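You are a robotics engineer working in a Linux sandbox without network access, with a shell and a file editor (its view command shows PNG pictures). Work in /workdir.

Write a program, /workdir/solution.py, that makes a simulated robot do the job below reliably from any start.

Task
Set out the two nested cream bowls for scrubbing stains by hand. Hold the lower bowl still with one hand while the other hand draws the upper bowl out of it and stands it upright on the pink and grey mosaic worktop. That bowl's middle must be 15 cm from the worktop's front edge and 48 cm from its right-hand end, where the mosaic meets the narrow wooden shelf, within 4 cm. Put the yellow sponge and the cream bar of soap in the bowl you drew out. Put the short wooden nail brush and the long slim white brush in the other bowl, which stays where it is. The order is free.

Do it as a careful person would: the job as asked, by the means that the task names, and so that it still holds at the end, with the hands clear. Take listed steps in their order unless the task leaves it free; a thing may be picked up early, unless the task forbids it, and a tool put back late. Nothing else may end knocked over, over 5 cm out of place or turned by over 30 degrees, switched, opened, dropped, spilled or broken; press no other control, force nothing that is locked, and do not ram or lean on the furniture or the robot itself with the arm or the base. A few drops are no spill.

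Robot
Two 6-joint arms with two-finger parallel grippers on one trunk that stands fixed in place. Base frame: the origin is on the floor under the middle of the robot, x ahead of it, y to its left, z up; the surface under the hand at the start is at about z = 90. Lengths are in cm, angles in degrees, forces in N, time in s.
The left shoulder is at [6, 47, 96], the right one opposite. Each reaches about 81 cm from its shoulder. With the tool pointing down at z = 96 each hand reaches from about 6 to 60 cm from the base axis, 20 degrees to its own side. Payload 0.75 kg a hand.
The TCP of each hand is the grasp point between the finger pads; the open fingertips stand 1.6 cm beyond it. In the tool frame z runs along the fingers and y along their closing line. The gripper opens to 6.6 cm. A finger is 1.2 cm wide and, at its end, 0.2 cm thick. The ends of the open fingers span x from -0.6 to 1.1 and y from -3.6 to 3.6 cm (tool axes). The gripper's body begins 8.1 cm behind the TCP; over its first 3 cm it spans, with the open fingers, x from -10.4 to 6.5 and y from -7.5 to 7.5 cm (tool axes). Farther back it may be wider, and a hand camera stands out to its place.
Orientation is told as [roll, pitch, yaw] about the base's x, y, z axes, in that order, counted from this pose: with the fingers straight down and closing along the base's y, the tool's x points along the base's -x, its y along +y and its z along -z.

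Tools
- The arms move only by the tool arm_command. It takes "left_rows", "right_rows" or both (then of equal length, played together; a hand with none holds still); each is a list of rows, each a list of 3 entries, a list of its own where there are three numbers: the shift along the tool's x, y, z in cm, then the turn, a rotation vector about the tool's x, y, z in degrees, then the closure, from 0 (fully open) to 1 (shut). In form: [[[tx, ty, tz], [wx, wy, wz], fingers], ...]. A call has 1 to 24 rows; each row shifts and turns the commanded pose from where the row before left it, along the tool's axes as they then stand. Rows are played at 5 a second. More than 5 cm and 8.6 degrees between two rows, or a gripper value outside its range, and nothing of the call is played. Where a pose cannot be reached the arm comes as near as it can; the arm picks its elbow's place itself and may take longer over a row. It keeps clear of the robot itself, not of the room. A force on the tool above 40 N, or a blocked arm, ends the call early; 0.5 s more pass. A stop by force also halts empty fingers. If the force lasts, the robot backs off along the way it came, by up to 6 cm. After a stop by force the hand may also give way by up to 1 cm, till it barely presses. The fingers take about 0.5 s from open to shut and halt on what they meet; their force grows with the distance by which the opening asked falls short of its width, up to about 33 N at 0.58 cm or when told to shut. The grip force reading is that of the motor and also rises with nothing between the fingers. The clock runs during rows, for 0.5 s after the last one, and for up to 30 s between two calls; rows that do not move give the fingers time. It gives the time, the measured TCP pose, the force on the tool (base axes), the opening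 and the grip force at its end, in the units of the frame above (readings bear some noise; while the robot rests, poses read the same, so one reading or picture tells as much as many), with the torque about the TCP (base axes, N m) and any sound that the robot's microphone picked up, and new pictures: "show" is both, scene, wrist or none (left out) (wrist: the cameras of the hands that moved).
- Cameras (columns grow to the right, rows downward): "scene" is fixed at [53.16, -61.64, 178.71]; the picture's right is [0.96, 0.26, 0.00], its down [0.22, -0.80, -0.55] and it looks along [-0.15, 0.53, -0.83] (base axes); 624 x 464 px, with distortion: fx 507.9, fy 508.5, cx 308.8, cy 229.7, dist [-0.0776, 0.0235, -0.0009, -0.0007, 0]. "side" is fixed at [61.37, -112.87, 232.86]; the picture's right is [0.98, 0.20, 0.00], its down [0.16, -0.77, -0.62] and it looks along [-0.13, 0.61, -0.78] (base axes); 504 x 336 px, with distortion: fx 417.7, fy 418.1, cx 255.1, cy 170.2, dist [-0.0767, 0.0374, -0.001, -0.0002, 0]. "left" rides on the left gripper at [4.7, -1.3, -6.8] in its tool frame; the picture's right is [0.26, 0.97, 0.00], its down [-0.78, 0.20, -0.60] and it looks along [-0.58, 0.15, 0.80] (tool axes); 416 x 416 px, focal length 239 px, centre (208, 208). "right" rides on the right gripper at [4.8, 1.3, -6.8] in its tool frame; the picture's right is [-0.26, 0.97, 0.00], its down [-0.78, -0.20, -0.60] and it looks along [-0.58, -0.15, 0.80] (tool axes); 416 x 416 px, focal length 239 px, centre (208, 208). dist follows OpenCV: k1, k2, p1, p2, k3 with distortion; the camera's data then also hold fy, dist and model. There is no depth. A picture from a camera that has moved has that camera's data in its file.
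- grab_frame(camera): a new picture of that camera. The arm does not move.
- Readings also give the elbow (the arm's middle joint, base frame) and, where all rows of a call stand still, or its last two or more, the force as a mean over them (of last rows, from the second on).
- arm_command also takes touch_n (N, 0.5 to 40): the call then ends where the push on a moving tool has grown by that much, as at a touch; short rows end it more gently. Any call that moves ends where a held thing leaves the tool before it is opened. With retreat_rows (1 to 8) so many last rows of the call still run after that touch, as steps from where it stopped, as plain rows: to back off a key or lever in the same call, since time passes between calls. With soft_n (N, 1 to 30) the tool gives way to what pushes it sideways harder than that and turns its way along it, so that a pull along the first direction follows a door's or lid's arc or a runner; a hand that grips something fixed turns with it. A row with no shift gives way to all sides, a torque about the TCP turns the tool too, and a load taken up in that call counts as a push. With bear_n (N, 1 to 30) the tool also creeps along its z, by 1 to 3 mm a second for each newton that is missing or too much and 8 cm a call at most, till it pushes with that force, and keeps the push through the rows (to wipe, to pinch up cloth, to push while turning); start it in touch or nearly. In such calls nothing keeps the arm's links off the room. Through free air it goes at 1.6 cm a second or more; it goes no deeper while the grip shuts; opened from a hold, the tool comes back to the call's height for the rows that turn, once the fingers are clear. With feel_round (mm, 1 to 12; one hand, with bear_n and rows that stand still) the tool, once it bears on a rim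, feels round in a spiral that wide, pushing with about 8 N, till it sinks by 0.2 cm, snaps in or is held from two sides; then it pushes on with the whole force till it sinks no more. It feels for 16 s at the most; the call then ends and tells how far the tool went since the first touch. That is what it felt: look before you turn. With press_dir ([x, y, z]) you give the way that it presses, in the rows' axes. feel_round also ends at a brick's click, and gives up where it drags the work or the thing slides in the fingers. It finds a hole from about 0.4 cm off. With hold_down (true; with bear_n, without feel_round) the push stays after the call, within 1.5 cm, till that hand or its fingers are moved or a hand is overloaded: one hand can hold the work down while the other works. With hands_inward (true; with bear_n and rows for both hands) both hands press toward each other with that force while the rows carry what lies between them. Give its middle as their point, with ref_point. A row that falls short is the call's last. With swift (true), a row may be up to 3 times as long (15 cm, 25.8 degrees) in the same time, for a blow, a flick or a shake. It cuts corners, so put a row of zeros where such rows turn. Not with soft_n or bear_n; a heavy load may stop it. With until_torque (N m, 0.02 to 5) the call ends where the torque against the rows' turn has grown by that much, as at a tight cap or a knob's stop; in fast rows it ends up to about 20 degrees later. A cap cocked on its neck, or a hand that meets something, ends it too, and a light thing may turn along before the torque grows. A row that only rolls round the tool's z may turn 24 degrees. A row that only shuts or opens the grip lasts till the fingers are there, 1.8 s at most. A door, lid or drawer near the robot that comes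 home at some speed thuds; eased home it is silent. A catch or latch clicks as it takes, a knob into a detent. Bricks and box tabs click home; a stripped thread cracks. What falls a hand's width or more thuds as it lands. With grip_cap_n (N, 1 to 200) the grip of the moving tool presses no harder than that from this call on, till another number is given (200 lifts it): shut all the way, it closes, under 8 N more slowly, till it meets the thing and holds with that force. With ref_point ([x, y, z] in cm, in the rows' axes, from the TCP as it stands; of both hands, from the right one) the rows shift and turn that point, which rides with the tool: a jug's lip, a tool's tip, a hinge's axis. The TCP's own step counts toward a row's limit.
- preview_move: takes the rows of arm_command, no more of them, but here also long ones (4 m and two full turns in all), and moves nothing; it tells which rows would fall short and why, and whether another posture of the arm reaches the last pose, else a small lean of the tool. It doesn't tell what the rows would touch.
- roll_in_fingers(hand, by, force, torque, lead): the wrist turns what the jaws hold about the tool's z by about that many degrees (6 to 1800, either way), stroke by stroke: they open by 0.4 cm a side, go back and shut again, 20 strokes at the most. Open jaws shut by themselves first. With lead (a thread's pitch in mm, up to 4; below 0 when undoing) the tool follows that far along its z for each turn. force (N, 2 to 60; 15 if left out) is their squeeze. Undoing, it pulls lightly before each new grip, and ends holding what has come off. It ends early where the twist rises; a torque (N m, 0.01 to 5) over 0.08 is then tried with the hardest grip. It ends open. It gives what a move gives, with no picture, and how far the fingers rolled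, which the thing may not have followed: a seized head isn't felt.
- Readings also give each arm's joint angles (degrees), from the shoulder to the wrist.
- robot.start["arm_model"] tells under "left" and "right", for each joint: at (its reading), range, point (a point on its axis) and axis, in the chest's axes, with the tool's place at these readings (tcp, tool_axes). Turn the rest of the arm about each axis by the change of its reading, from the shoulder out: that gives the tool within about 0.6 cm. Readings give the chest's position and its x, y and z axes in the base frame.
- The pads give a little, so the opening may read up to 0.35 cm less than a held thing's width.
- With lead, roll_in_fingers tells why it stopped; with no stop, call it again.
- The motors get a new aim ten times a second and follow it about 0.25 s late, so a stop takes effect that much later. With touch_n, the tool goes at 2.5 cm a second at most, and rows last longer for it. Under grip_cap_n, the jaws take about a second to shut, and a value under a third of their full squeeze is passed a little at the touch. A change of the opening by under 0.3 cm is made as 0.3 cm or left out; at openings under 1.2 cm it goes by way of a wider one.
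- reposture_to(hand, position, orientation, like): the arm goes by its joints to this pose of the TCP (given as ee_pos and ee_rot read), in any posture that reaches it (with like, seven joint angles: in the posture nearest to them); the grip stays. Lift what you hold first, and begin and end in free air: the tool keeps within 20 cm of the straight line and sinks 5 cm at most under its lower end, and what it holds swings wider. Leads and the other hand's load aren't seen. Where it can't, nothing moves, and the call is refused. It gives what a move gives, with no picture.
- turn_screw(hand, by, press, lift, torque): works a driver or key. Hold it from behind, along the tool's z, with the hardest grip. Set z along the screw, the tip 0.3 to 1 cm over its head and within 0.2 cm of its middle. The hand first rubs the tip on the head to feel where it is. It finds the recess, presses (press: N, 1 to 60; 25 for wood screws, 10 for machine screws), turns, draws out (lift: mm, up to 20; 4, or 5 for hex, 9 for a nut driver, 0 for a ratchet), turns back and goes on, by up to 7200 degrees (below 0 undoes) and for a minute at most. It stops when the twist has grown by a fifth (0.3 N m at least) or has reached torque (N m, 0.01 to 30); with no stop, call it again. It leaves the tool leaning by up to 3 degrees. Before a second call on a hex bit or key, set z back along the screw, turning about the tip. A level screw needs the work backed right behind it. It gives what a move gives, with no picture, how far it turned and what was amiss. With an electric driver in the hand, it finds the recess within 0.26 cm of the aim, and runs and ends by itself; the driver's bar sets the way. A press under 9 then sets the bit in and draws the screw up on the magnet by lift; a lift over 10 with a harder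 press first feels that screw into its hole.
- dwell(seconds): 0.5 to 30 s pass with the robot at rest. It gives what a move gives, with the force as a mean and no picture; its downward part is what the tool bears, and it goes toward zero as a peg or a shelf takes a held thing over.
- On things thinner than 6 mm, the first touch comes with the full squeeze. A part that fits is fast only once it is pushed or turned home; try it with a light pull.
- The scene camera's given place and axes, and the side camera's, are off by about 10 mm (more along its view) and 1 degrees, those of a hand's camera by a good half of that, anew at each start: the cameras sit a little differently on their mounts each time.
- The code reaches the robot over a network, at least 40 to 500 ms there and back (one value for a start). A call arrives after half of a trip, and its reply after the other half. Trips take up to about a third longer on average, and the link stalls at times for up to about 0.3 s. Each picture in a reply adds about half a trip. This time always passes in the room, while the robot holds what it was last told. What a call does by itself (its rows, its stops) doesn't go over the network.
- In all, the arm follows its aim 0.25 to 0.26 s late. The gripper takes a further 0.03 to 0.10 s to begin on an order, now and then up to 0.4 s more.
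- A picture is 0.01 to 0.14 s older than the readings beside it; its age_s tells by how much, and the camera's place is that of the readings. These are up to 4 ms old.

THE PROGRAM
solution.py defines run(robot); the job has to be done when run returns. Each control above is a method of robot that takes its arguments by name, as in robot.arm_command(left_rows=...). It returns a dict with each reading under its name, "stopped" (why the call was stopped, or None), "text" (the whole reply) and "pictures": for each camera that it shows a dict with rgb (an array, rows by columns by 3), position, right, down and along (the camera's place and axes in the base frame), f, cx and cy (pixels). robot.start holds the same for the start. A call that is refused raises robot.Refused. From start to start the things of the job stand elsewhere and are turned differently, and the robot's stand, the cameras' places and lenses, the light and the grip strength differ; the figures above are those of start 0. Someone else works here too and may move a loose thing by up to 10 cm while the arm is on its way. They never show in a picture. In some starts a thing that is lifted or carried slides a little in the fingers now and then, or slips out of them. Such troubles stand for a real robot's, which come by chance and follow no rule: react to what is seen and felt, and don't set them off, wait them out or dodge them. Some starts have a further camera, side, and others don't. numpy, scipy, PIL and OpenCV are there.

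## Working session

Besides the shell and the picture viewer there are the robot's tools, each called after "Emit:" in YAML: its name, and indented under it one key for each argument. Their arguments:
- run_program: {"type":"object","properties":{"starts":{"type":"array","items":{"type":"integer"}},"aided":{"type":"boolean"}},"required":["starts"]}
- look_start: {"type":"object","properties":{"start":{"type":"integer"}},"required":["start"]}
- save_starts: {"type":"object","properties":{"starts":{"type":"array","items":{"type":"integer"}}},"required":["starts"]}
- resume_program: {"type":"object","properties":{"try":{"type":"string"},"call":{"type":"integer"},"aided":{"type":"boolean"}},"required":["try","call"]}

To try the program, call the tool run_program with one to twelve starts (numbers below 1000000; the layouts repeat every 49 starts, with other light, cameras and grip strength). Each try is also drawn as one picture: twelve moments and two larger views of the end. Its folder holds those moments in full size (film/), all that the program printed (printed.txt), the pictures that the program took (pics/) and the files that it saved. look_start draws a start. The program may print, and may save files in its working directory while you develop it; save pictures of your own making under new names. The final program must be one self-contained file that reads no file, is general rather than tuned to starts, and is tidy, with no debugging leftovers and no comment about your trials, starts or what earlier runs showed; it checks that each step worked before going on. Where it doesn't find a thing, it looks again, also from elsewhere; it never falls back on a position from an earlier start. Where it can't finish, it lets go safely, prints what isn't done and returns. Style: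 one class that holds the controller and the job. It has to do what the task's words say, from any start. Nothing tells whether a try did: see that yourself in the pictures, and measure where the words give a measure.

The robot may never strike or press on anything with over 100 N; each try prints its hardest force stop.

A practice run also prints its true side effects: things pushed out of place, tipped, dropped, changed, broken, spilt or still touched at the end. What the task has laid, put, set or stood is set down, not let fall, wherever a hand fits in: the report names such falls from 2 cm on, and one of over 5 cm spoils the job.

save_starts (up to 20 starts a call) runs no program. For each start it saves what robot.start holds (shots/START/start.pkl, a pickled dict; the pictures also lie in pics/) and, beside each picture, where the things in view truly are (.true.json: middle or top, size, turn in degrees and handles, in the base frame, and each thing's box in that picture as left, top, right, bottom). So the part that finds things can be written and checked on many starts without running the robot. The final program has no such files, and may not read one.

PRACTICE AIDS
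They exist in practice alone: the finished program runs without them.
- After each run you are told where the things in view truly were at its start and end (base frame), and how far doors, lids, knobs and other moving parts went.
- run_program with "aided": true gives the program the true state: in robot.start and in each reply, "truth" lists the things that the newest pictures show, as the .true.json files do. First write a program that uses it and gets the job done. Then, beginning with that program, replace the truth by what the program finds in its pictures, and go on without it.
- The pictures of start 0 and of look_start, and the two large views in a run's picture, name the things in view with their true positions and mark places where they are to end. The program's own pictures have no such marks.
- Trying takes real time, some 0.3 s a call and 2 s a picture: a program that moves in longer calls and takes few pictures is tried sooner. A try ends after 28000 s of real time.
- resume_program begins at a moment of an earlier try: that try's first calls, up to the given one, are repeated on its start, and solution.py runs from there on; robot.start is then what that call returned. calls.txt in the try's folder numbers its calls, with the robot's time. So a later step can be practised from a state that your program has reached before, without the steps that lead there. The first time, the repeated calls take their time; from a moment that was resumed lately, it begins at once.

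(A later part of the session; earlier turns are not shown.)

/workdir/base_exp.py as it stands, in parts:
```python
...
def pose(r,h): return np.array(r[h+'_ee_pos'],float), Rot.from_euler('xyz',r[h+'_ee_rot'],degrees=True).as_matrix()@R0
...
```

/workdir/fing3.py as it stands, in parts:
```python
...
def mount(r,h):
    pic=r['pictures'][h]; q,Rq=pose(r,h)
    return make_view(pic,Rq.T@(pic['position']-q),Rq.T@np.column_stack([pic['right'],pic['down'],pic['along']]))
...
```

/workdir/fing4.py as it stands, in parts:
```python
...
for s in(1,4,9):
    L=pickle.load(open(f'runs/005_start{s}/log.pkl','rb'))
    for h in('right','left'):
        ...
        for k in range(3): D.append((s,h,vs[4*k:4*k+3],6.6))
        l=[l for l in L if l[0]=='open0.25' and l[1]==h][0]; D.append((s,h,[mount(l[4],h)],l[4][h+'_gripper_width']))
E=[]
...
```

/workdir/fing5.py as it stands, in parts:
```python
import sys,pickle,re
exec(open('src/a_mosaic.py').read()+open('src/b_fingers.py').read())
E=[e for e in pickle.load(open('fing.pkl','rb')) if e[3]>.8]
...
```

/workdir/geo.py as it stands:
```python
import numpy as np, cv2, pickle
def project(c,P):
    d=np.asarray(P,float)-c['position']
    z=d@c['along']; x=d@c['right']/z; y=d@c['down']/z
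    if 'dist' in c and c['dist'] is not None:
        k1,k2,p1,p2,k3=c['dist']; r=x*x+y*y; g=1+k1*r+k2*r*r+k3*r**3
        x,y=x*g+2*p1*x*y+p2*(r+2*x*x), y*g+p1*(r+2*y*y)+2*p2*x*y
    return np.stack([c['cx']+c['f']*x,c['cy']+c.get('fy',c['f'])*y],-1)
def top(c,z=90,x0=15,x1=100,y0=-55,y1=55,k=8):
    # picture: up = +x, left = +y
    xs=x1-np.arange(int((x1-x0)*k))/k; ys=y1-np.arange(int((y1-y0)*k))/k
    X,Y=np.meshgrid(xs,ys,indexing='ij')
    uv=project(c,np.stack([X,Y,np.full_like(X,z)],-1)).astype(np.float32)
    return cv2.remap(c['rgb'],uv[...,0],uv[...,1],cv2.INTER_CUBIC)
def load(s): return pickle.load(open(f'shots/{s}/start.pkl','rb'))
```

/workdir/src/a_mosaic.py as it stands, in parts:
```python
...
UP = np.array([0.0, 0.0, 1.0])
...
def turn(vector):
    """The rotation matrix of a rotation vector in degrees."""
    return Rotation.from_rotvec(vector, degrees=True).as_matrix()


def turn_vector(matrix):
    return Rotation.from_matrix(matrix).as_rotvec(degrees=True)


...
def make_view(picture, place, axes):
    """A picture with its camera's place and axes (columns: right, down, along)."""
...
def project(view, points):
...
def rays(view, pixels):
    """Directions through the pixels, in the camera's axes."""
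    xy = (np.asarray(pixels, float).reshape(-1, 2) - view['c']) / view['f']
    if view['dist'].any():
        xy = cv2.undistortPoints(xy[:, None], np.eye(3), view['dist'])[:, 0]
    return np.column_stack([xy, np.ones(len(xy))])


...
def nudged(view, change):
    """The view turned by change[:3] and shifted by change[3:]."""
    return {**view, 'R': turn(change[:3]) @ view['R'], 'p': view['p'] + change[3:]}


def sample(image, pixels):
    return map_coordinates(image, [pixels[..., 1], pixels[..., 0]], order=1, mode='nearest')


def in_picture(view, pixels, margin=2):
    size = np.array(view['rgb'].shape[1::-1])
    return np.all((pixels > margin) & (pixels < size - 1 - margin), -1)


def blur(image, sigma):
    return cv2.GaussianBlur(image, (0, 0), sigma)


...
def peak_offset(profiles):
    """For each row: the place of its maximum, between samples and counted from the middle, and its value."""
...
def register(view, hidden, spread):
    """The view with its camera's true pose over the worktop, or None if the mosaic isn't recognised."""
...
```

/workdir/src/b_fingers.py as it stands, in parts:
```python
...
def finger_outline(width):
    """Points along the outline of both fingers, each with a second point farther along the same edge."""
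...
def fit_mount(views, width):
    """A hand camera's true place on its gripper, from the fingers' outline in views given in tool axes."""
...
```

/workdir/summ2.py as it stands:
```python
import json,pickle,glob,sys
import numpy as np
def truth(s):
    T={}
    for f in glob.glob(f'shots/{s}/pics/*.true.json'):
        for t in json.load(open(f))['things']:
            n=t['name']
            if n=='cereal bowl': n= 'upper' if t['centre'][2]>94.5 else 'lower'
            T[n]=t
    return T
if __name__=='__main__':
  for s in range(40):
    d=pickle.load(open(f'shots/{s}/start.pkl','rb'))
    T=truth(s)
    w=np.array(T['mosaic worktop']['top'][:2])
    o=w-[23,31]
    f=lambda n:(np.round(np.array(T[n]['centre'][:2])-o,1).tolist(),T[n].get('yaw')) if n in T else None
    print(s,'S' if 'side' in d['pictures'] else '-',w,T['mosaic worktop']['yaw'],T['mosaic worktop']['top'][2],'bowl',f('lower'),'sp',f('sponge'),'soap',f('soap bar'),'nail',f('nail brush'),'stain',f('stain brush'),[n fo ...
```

```bash
cd /workdir; cat > fing6.py <<'E'
import sys,pickle,re
exec(open('src/a_mosaic.py').read()+open('src/b_fingers.py').read())
from fing3 import mount
from geo import load
for h in('left','right'):
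    M=np.array([np.r_[mount(load(s),h)['p'],turn_vector(mount(load(s),h)['R'])] for s in range(40)]); print(h,M.mean(0).round(2),M.std(0).round(2))
G=[]
def edges(view,img,w,reach=3):
    P,Q=finger_outline(w); a=project(view,P); t=project(view,Q)-a; n=t[:,::-1]*[-1,1]/np.linalg.norm(t,axis=1,keepdims=True)
    steps=np.arange(-reach-1,reach+1.1,.5); pr=sample(blur(img,.8),a[:,None]+steps[:,None]*n[:,None]); o,rise=peak_offset(pr[:,4:]-pr[:,:-4])
    good=(rise>.15)&in_picture(view,a,5)&(abs(o)*.5<reach-.5); k=np.arange(68)%34
    if w<4: good&=(k>=6)
    if w<4: good&=(k<14)|((k>=14)&(np.arange(68)<34)==(view['p'][1]>0))&(k>=14)
    if w<1: good&=(k<14)
    return good,a+n*o[:,None]*.5
for s in(1,4,9):
    L=pickle.load(open(f'runs/005_start{s}/log.pkl','rb'))
    for h in('right','left'):
        vs=[mount(l[4],h) for l in L if l[0]=='rnd' and l[1]==h]
        v,q=max([fit_mount(vs[4*k:4*k+3],6.6) for k in range(3)],key=lambda t:t[1])
        I=[(np.mean([u['log'][...,0] for u in vs],0),6.6)]+[(mount(l[4],h)['log'][...,0],l[4][h+'_gripper_width']) for l in L if l[0].startswith('open') and l[1]==h]
        G.append([vs[0],np.r_[turn_vector(v['R']@vs[0]['R'].T),v['p']-vs[0]['p']],I])
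F=FINGER.copy()
for it in range(5):
    ED=[[edges(nudged(v0,x),img,w,5 if it<3 else 2.5) for img,w in I] for v0,x,I in G]
    def f(z):
        global FINGER
        FINGER=z[36:].reshape(4,3); out=[]
        for i,(v0,_,I) in enumerate(G):
            x=z[6*i:6*i+6]; vv=nudged(v0,x)
            for (img,w),(good,seen) in zip(I,ED[i]):
                P,Q=finger_outline(w); a=project(vv,P); t=project(vv,Q)-a; n=t[:,::-1]*[-1,1]/np.linalg.norm(t,axis=1,keepdims=True)
                out.append(np.sum((a-seen)*n,1)*good)
        return np.r_[np.concatenate(out),np.concatenate([z[6*i:6*i+3] for i in range(6)]),(FINGER[2:,2]+1)*100,(FINGER[0,2]+FINGER[1,2]-3.2)*100,(FINGER[0,0]+FINGER[1,0]-.0)*100]
    z=np.r_[np.concatenate([g[1] for g in G]),F.ravel()]
    if it==0:
        d=np.array([-F[:2,0].mean(),0,1.6-F[:2,2].mean()]); F=F+d; 
        for a,b in((0,2),(1,3)): F[b]=F[a]+(F[b]-F[a])*(F[a,2]+1)/(F[a,2]-F[b,2])
        z=np.r_[np.concatenate([g[1]+np.r_[0,0,0,d] for g in G]),F.ravel()]
    r=least_squares(f,z,loss='soft_l1',f_scale=.3); f(r.x); F=r.x[36:].reshape(4,3); FINGER=F
    for i,g in enumerate(G): g[1]=r.x[6*i:6*i+6]
print(F.round(3).tolist()); print(r.x[:36].reshape(6,6).round(2))
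R=r.fun[:-22].reshape(6,7,68); R=np.where(R==0,np.nan,R); np.set_printoptions(linewidth=200)
import warnings; warnings.simplefilter('ignore')
for k in range(6): print(G[0][2][k][1],np.nanmean(abs(R[:,k]),1).round(2),np.isfinite(R[:,k]).sum(1))
print(np.nanmedian(R[::2,0],0).round(1).reshape(2,-1)); print(np.nanmedian(R[1::2,0],0).round(1).reshape(2,-1))
E
python3 fing6.py
```

```text
left [  4.75  -1.24  -6.85 -31.16 -23.98  72.44] [0.08 0.09 0.02 0.04 0.06 0.07]
right [  4.75   1.26  -6.8  -25.69 -33.37 100.78] [0.05 0.04 0.01 0.05 0.06 0.06]
[[0.495, 0.019, 1.645], [-0.495, -0.015, 1.555], [1.004, 1.239, -1.0], [-1.439, 0.249, -1.0]]
[[ 0.02  0.17  0.68 -1.9  -0.13  1.33]
 [ 0.06  0.24 -0.11 -0.48 -0.09  0.1 ]
 [ 0.11 -0.19  0.53 -0.95 -0.17  0.41]
 [ 0.14 -0.51 -0.24 -0.09  0.05 -0.57]
 [ 0.35 -0.1   0.03  0.07 -0.   -0.03]
 [ 0.08  0.22 -0.19 -0.43  0.28 -0.17]]
6.6 [0.17 0.11 0.12 0.1  0.22 0.32] [64 68 66 68 68 67]
6.6 [0.21 0.12 0.17 0.13 0.18 0.21] [60 68 63 68 65 58]
5.0 [0.25 0.15 0.16 0.19 0.22 0.25] [61 67 65 68 67 66]
3.3 [0.24 0.24 0.33 0.28 0.28 0.26] [33 36 33 33 36 34]
1.7 [0.31 0.27 0.35 0.21 0.29 0.4 ] [30 36 36 36 36 36]
0.0 [0.87 0.92 0.73 0.94 0.86 0.61] [12 16 16 16 16 16]
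[[ 0.1  0.   0.2  0.1  0.1  0.   0.1  0.1  0.2  0.1  0.2  1.1  0.9  1.2  0.  -0.1  0.  -0.1 -0.  -0.1 -0.  -0.2 -0.1 -0.2  0.  -0.  -0.  -0.1 -0.1 -0.1 -0.2 -0.1 -0.1 -0.1]
 [ 0.3  0.4  0.3  0.2  0.1  0.   0.   0.   0.   0.  -0.  -0.1 -0.   0.3 -0.  -0.1 -0.1  0.1  0.1 -0.1 -0.1 -0.1 -0.2 -0.1 -0.   0.  -0.1 -0.2 -0.2 -0.  -0.1 -0.  -0.1 -0. ]]
[[ 0.4  0.2  0.2  0.3  0.2  0.2 -0.   0.1 -0.   0.1  0.  -0.  -0.1  0.3  0.1  0.   0.  -0.1  0.1  0.   0.  -0.  -0.2 -0.1 -0.1 -0.1 -0.1  0.  -0.1 -0.2 -0.1 -0.1 -0.1 -0.1]
 [ 0.  -0.1 -0.1  0.  -0.  -0.   0.1 -0.   0.1  0.1  0.1  0.   0.1  0.2  0.2  0.   0.1  0.   0.1  0.  -0.   0.  -0.1 -0.  -0.  -0.   0.1 -0.1  0.   0.1  0.   0.1  0.2  0.2]]
```

```bash
cd /workdir; cat > src/b_fingers.py <<'E'


# ---------------------------------------------------------------- the fingers

# Poses of a hand are those of the point between its fingertips, which lies here in the tool frame.
TIP = np.array([0.5, 0.0, 1.2])
# A finger's outline from that point (y from its pad): the corners of its end, then one on each long side.
FINGER = np.array([[0.5, 0.02, 0.045], [-0.5, -0.015, -0.045], [1.0, 1.24, -2.6], [-1.44, 0.25, -2.6]])


def finger_outline(width):
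    """Points along the outline of both fingers, each with a second point farther along the same edge."""
    points, ahead = [], []
    for side in (-1, 1):
        near, far, back, inner = (FINGER + [0, width / 2, 0]) * [1, side, 1]
        for a, b, shares in ((back, near, np.linspace(0, 0.75, 12)), (near, far, np.linspace(0.15, 0.85, 6)),
                             (far, inner, np.linspace(0.08, 1, 14))):
            points.append(a + shares[:, None] * (b - a))
            ahead.append(points[-1] + side * 0.01 * (b - a))
    return np.vstack(points), np.vstack(ahead)


def fit_mount(views, width):
    """A hand camera's true place on its gripper, from views in the hand's frame, and the share of the
    fingers' outline that agrees."""
    given = views[0]
    image = np.mean([v['log'][..., 0] for v in views], 0)
    points, ahead = finger_outline(width)

    def outline(view, shift=0.0):
        pixels = project(view, points - shift)
        tangent = project(view, ahead - shift) - pixels
        return pixels, tangent[..., ::-1] * [-1, 1] / np.linalg.norm(tangent, axis=-1, keepdims=True)

    def refine(change):
        for reach in (5, 3, 2, 2):
            pixels, outward = outline(nudged(given, change))
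            steps = np.arange(-reach - 1, reach + 1.1, 0.5)
            profile = sample(sharp, pixels[:, None] + steps[:, None] * outward[:, None])
            offset, rise = peak_offset(profile[:, 4:] - profile[:, :-4])
            good = (rise > 0.08) & in_picture(given, pixels, 5)
            seen = pixels + outward * offset[:, None] * 0.5
            fit = least_squares(lambda x: np.r_[np.sum((project(nudged(given, x), points) - seen) * outward, 1)[good],
                                                x[:3] * reach / 2], change, loss='soft_l1', f_scale=0.5)
            change = fit.x
        return nudged(given, change), np.sum(abs(fit.fun[:-3]) < 0.8) / len(points)

    span = np.arange(-2.1, 2.11, 0.15)
    shifts = np.stack(np.meshgrid(span, span[2:-2], span), -1).reshape(-1, 1, 3)
    pixels, outward = outline(given, shifts)
    sharp, soft = blur(image, 0.8), blur(image, 1.5)
    rise = sample(soft, pixels + 3 * outward) - sample(soft, pixels - 3 * outward)
    score = np.mean(np.clip(rise, -0.3, 0.3) * in_picture(given, pixels), 1)
    return max((refine(np.r_[0, 0, 0, shifts[k, 0]]) for k in np.argsort(-score)[:6]), key=lambda fit: fit[1])


def finger_mask(mount, width):
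    """Where the fingers and their holders stand in a hand camera's picture."""
    mask = np.zeros(mount['rgb'].shape[:2], np.uint8)
    near, far, back, inner = FINGER
    finger = [near, far, near + 1.9 * (back - near), far + 2.6 * (inner - far), (1.5, 0.5, -5.0), (-2.5, 3.5, -6.5)]
    holder = [(1.9, 1.2, -3.6), (1.9, 2.4, -3.6), (2.6, 0.5, -5.2), (2.6, 3.5, -5.2), (0.5, 0.5, -7), (0.5, 4.0, -7)]
    for side in (-1, 1):
        for corners in (finger, holder):
            pixels = project(mount, (np.array(corners) + [0, width / 2, 0]) * [1, side, 1])
            cv2.fillConvexPoly(mask, cv2.convexHull(pixels.round().astype(np.int32)), 1)
    return cv2.dilate(mask, np.ones((7, 7), np.uint8)) > 0
E
cat > kin1.py <<'E'
import sys,pickle,re
exec(open('src/a_mosaic.py').read()+open('src/b_fingers.py').read())
from base_exp import pose
from summ2 import truth
def tip(r,h):
    q,R=pose(r,h); return q+R@TIP,R
def mount(r,h):
    pic=r['pictures'][h]; q,Rq=tip(r,h)
    return make_view(pic,Rq.T@(pic['position']-q),Rq.T@np.column_stack([pic['right'],pic['down'],pic['along']]))
if __name__=='__main__':
  out={};ims=[]
  for s in(1,4,9):
    L=pickle.load(open(f'runs/005_start{s}/log.pkl','rb'))
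    w=truth(s)['mosaic worktop']['top']; o=np.array([w[0]-26,w[1]-34,90])
    for h in('right','left'):
        rs=[l for l in L if l[1]==h and l[4]['pictures']]
        vs=[mount(l[4],h) for l in rs if l[0]=='rnd']
        fs=[fit_mount(vs[4*k:4*k+3],6.6) for k in range(3)]; m=max(fs,key=lambda t:t[1])[0]
        print(s,h,[(round(q,2),(v['p']-vs[0]['p']).round(2).tolist()) for v,q in fs])
        D=[]
        for l in rs:
            r=l[4]; q,R=tip(r,h); v=make_view(r['pictures'][h],q-o+R@m['p'],R@m['R']); mk=finger_mask(m,r[h+'_gripper_width'])
            if s!=9 and l[0] in('open0.25','open0.5','open0.75'):
                im=v['rgb'].astype(np.uint8)[:,:,::-1].copy(); cv2.drawContours(im,cv2.findContours(mk.astype(np.uint8),0,1)[0],-1,(0,255,0),1); ims.append(im)
            g=register(v,mk,9)
            if g is None: print('none',l[0]); continue
            Rt=g['R']@m['R'].T; pt=g['p']-Rt@m['p']+o; D.append((l[0],r[h+'_joint angles'],q,R,pt,Rt,r[h+'_wrist_force'],l[2],l[3]))
            if s==4 and h=='left': print(l[0],g['quality'],np.round(r[h+'_joint angles']),(pt-q).round(2),turn_vector(R.T@Rt).round(1))
        out[s,h]=D
  pickle.dump(out,open('kin.pkl','wb'))
  cv2.imwrite('v/g.png',cv2.resize(np.vstack([np.hstack(ims[:6]),np.hstack(ims[6:])]),None,fx=.7,fy=.7,interpolation=cv2.INTER_AREA))
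E
time python3 kin1.py
```

```text
1 right [(np.float64(0.91), [-1.43, -0.14, 0.92]), (np.float64(0.94), [-1.42, -0.14, 0.93]), (np.float64(0.84), [-1.41, -0.15, 0.93])]
1 left [(np.float64(1.0), [0.01, -0.09, -0.3]), (np.float64(1.0), [0.02, -0.11, -0.3]), (np.float64(1.0), [0.02, -0.1, -0.3])]
4 right [(np.float64(1.0), [-0.45, -0.21, -0.0]), (np.float64(1.0), [-0.44, -0.2, 0.0]), (np.float64(1.0), [-0.46, -0.18, -0.0])]
4 left [(np.float64(1.0), [0.4, 0.02, -0.97]), (np.float64(1.0), [0.39, -0.0, -0.96]), (np.float64(0.98), [0.39, 0.02, -0.98])]
open0 (0.79, 809) [ 42.  29.   0.  48.  -0. 103.  23.] [ 0.32  0.1  -0.41] [-2.  -0.8  0.2]
open0.25 (0.79, 681) [ 42.  29.   0.  48.  -0. 103.  22.] [ 0.31  0.1  -0.41] [-2.  -0.8  0.2]
open0.5 (0.78, 523) [ 42.  29.   0.  48.  -0. 103.  22.] [ 0.32  0.09 -0.41] [-2.  -0.8  0.2]
open0.75 (0.76, 398) [ 42.  29.   0.  48.  -0. 103.  22.] [ 0.32  0.08 -0.45] [-2.  -0.8  0.3]
open1 (0.72, 195) [ 42.  29.   0.  48.  -0. 103.  22.] [ 0.31  0.06 -0.44] [-2.  -0.8  0.2]
open0 (0.8, 806) [ 42.  29.   0.  48.  -0. 103.  22.] [ 0.32  0.08 -0.44] [-2.  -0.8  0.2]
rnd (0.61, 369) [ 56.  32.   0.  44.   2.  83. -28.] [ 0.32 -0.17 -0.39] [-1.3  0.9  0.9]
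rnd (0.86, 549) [32. 32.  0. 43.  5. 84. 35.] [ 0.34 -0.03 -0.56] [-1.7 -1.1  1. ]
rnd (0.87, 947) [41. -3.  0. 93. -5. 78. -3.] [ 0.48  0.1  -0.38] [-1.9  0.2  1.3]
rnd (0.71, 512) [51. 26.  0. 54. -2. 96. 86.] [ 0.38  0.19 -0.43] [-0.2 -2.4  0.6]
rnd (0.84, 324) [ 34.  30.   0.  48. -11.  78. 119.] [ 0.25  0.14 -0.34] [ 1.  -2.   1.3]
rnd (0.71, 477) [ 55.  32.   0.  43.  -5.  96. 107.] [ 0.39  0.17 -0.31] [ 0.6 -2.3  0.4]
rnd (0.77, 659) [ 43.  27.   0.  59.  -9.  75. -61.] [ 0.28 -0.15 -0.34] [-0.4  1.6  1.3]
rnd (0.81, 740) [ 47.  27.   0.  52.  -0.  93. -16.] [ 0.34 -0.03 -0.45] [-1.8  0.7  0.7]
rnd (0.83, 708) [57. 37.  0. 40. 12. 77. 73.] [ 0.32 -0.16 -0.59] [-0.8 -1.9  1.1]
rnd (0.78, 320) [ 46.  32.   0.  41.   1. 104. -79.] [ 0.15 -0.02 -0.5 ] [0.2 1.8 0. ]
rnd (0.85, 460) [45. 10.  0. 80. -6. 80. 67.] [ 0.49  0.21 -0.36] [-0.9 -2.2  1.2]
rnd (0.76, 489) [ 52.  23.   0.  59.  -2.  87. 100.] [ 0.4   0.19 -0.4 ] [ 0.4 -2.4  0.9]
rnd (0.75, 525) [ 53.  29.   0.  47.  -2.  96. -27.] [ 0.37 -0.05 -0.35] [-1.5  0.9  0.4]
rnd (0.82, 878) [ 38.  21.   0.  65. -12.  76. -63.] [ 0.28 -0.14 -0.29] [-0.4  1.7  1.2]
rnd (0.71, 544) [ 51.  34.   0.  39.  -1. 104.  87.] [ 0.36  0.18 -0.42] [-0.2 -2.4  0.2]
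rnd (0.79, 459) [44. 32.  0. 46. -5. 97. 71.] [ 0.35  0.17 -0.39] [-0.7 -2.3  0.5]
rnd (0.77, 677) [ 60.  30.   0.  45.  -7.  82. 105.] [ 0.44  0.04 -0.29] [ 0.5 -2.1  1. ]
rnd (0.84, 528) [38. 10.  0. 80. -3. 66. 66.] [ 0.37  0.07 -0.46] [-0.8 -1.8  1.7]
rnd (0.71, 674) [55. 23.  0. 61. -2. 82. 77.] [ 0.44  0.06 -0.42] [-0.5 -2.2  1.1]
rnd (0.87, 580) [ 44.  33.   0.  44. -12.  82.  84.] [ 0.39  0.08 -0.22] [-0.2 -2.2  1. ]
rnd (0.9, 512) [40.  8.  0. 83. -2. 85. 44.] [ 0.41  0.23 -0.44] [-1.7 -1.6  1. ]
rnd (0.84, 635) [29. 10.  0. 81.  8. 70. -4.] [ 0.25 -0.06 -0.58] [-1.9  0.5  1.6]
9 right [(np.float64(1.0), [0.57, 0.01, -0.46]), (np.float64(1.0), [0.59, 0.01, -0.44]), (np.float64(1.0), [0.57, 0.04, -0.46])]
9 left [(np.float64(0.98), [0.06, 0.27, -0.58]), (np.float64(0.97), [0.07, 0.22, -0.57]), (np.float64(0.66), [0.65, 0.53, -1.74])]
none rnd
real	0m46.447s
user	0m45.671s
sys	0m0.781s
```

View /workdir/v/g.png

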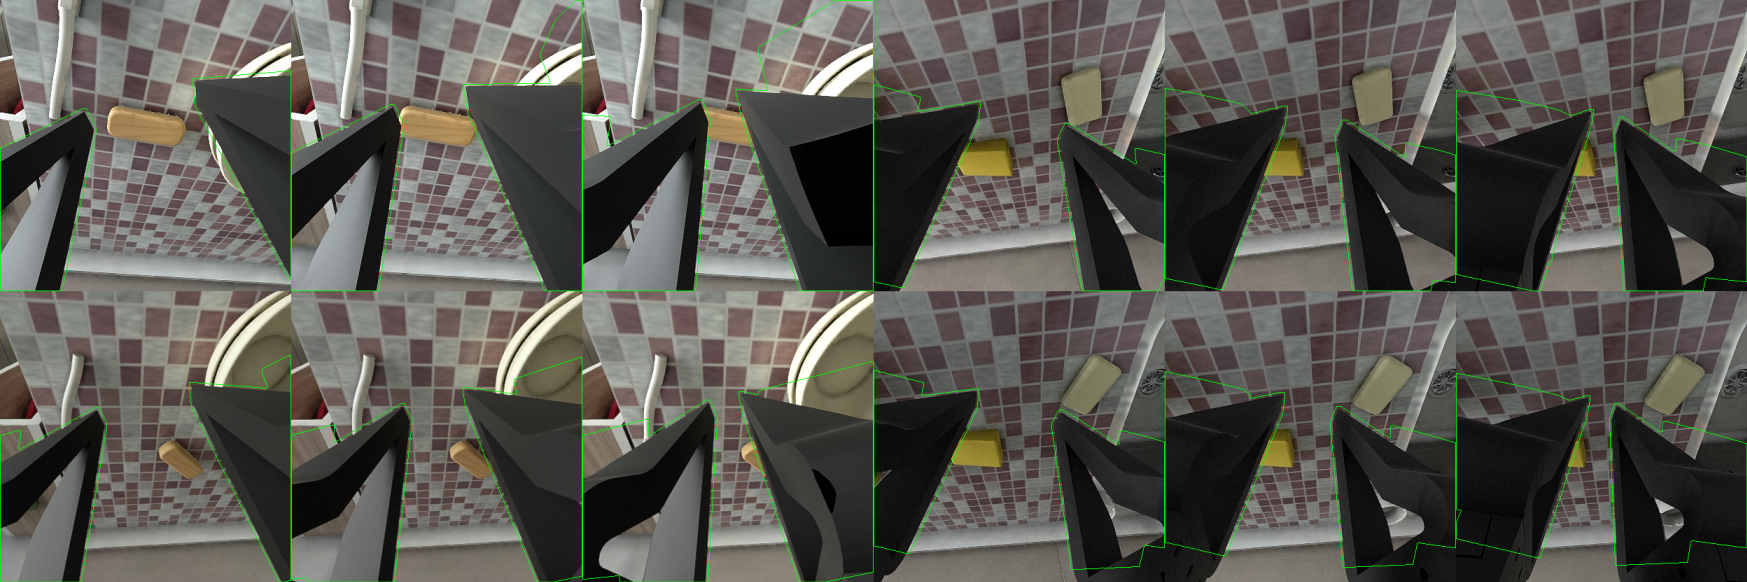

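```bash
cd /workdir; cat > kin2.py <<'E'
import sys,pickle,re
exec(open('src/a_mosaic.py').read())
K=pickle.load(open('kin.pkl','rb'))
def feats(h,q,R):
    S=np.array([6,47 if h=='left' else -47,96.]); w=q-21*R[:,2]-S; W=turn(UP*np.degrees(np.arctan2(w[1],w[0])))
    return W
for (s,h),D in K.items():
    D=[d for d in D if d[0]=='rnd']
    ep=np.array([d[4]-d[2] for d in D]); er=np.array([turn_vector(d[5]@d[3].T) for d in D])
    A=np.vstack([np.hstack([np.eye(3),d[3]]) for d in D]); B=np.vstack([np.hstack([feats(h,d[2],d[3]),d[3]]) for d in D])
    x=np.linalg.solve(A.T@A+.05*np.eye(6),A.T@ep.ravel()); y=np.linalg.solve(B.T@B+.02*np.eye(6),B.T@er.ravel())
    rp=(ep.ravel()-A@x).reshape(-1,3); rr=(er.ravel()-B@y).reshape(-1,3)
    print(s,h,'pos',ep.mean(0).round(2),ep.std(0).round(2),x.round(2),rp.std(0).round(2),abs(rp).max().round(2),'| rot',y.round(1),rr.std(0).round(2),abs(rr).max().round(2))
E
python3 kin2.py
```

```text
1 right pos [ 0.02 -0.08 -0.45] [0.08 0.14 0.04] [-0.1  -0.14 -0.2  -0.15 -0.02  0.28] [0.04 0.06 0.05] 0.11 | rot [ 1.   0.6  0.  -0.  -0.2 -7.5] [0.07 0.05 0.13] 0.26
1 left pos [ 0.25 -0.89 -0.5 ] [0.16 0.22 0.22] [ 0.1  -0.84  0.02 -0.14  0.07  0.55] [0.14 0.16 0.21] 0.55 | rot [ 5.2 -1.5 -1.3 -0.  -0.2  2.5] [0.05 0.11 0.45] 0.84
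4 right pos [-0.16  0.44 -0.1 ] [0.12 0.11 0.17] [-0.26  0.35  0.2  -0.12  0.01  0.33] [0.1  0.09 0.16] 0.41 | rot [ 2.4 -2.2 -0.4  0.  -0.1  2.3] [0.13 0.05 0.28] 0.68
4 left pos [ 0.36  0.05 -0.4 ] [0.08 0.13 0.09] [ 0.22  0.07 -0.11 -0.13  0.03  0.32] [0.07 0.06 0.09] 0.2 | rot [ 2.2  0.4 -0.3  0.2 -0.3  0.1] [0.11 0.07 0.27] 0.53
9 right pos [ 0.02  0.32 -0.27] [0.09 0.13 0.1 ] [-0.09  0.21  0.18 -0.12  0.01  0.48] [0.06 0.08 0.07] 0.16 | rot [-0.6 -1.2  0.1 -0.  -0.2  0.3] [0.04 0.04 0.12] 0.29
9 left pos [-0.51 -0.81  0.05] [0.19 0.13 0.31] [-0.51 -0.81  0.12 -0.12  0.06  0.07] [0.15 0.1  0.31] 1.03 | rot [-2.2 -2.6  0.6  0.3 -0.1  1.8] [0.4  0.29 0.54] 1.53
```

```bash
cd /workdir; sed -i 's/^TIP = .*/TIP = np.array([0.37, 0.0, 1.55])/; s/far + 2.6 \* (inner - far)/far + 3.0 * (inner - far)/; s/holder = \[.*/holder = [(1.4, 1.4, -3.8), (1.4, 2.4, -3.8), (2.0, 0.5, -5.2), (2.0, 3.5, -5.2), (0.5, 0.5, -7), (0.5, 4.0, -7)]/' src/b_fingers.py
cat > prof.py <<'E'
import sys,pickle,re
exec(open('src/a_mosaic.py').read()+open('src/b_fingers.py').read())
from kin1 import mount,tip
L=pickle.load(open('runs/004_start0/log.pkl','rb')); h='right'; o=np.array([23,-35,90.]); B=np.array([37.7,-6,90])-o
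rs={l[0]:l[4] for l in L if l[1]==h and l[4]['pictures']}
m,q=fit_mount([mount(rs[k],h) for k in('a','b','c')],6.6); print(q)
ims=[];env=[]
zs=np.arange(0,9.6,.25)
for k in('still','b','c','d'):
    r=rs[k]; q,R=tip(r,h); v=make_view(r['pictures'][h],q-o+R@m['p'],R@m['R']); mk=finger_mask(m,r[h+'_gripper_width']); g=register(v,mk,6); print(k,g['quality'],g['p'])
    c=project(g,B+[0,0,5]).astype(int); S=4; x0,y0=c-[105,90]
    im=cv2.resize(g['rgb'].astype(np.uint8)[y0:y0+180,x0:x0+210,::-1],None,fx=S,fy=S,interpolation=cv2.INTER_CUBIC)
    a=np.radians(np.arange(0,360,6))
    for rr,z,col in((7.45,9.25,(0,0,255)),(7.45,6.75,(0,255,0)),(3.2,0,(255,0,0)),(3,3.3,(255,255,0))):
        for p in project(g,B+np.stack([rr*np.cos(a),rr*np.sin(a),z+0*a],1)): cv2.circle(im,tuple(((p-[x0,y0]+.5)*S-.5).round().astype(int)),1,col,-1)
    ims.append(im[::-1,::-1])
    yel=blur(g['log'][...,1]-g['log'][...,2]-.5*abs(g['log'][...,0]-g['log'][...,1]),.6); M=(yel>.07)&(g['rgb'][...,1]>100)
    if k=='d':
        # rays of the background pixels bound the profile
        yy,xx=np.nonzero(~cv2.morphologyEx(M.astype(np.uint8),cv2.MORPH_CLOSE,np.ones((5,5))).astype(bool)&~mk); d=rays(g,np.stack([xx,yy],1))@g['R'].T
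        for z in zs:
            t=(z-g['p'][2])/d[:,2]; P=g['p']+d*t[:,None]; ok=t>0
            print(z,np.sort(np.linalg.norm((P-B)[ok,:2],axis=1))[1].round(2),end='; ')
cv2.imwrite('v/g.png',np.vstack([np.hstack(ims[:2]),np.hstack(ims[2:])]))
E
python3 prof.py
```

```text
0.984375
still (0.89, 1000) [-0.67555332 25.83281406 34.17996608]
b (0.89, 900) [ 2.65348053 13.21668394 24.64045779]
c (0.86, 321) [ 1.79227483 12.65847693 15.91546458]
d (0.88, 354) [ 1.11424869 11.71812333  9.59586579]
0.0 2.79; 0.25 2.91; 0.5 3.1; 0.75 3.37; 1.0 2.85; 1.25 2.19; 1.5 1.58; 1.75 1.03; 2.0 0.77; 2.25 0.35; 2.5 0.11; 2.75 0.13; 3.0 0.11; 3.25 0.2; 3.5 0.17; 3.75 0.23; 4.0 0.1; 4.25 0.15; 4.5 0.11; 4.75 0.12; 5.0 0.15; 5.25 0.18; 5.5 1.33; 5.75 2.59; 6.0 3.85; 6.25 2.95; 6.5 2.61; 6.75 1.87; 7.0 1.76; 7.25 1.8; 7.5 2.06; 7.75 2.11; 8.0 2.73; 8.25 1.29; 8.5 0.35; 8.75 0.56; 9.0 1.94; 9.25 4.28; 9.5 0.98; 
```

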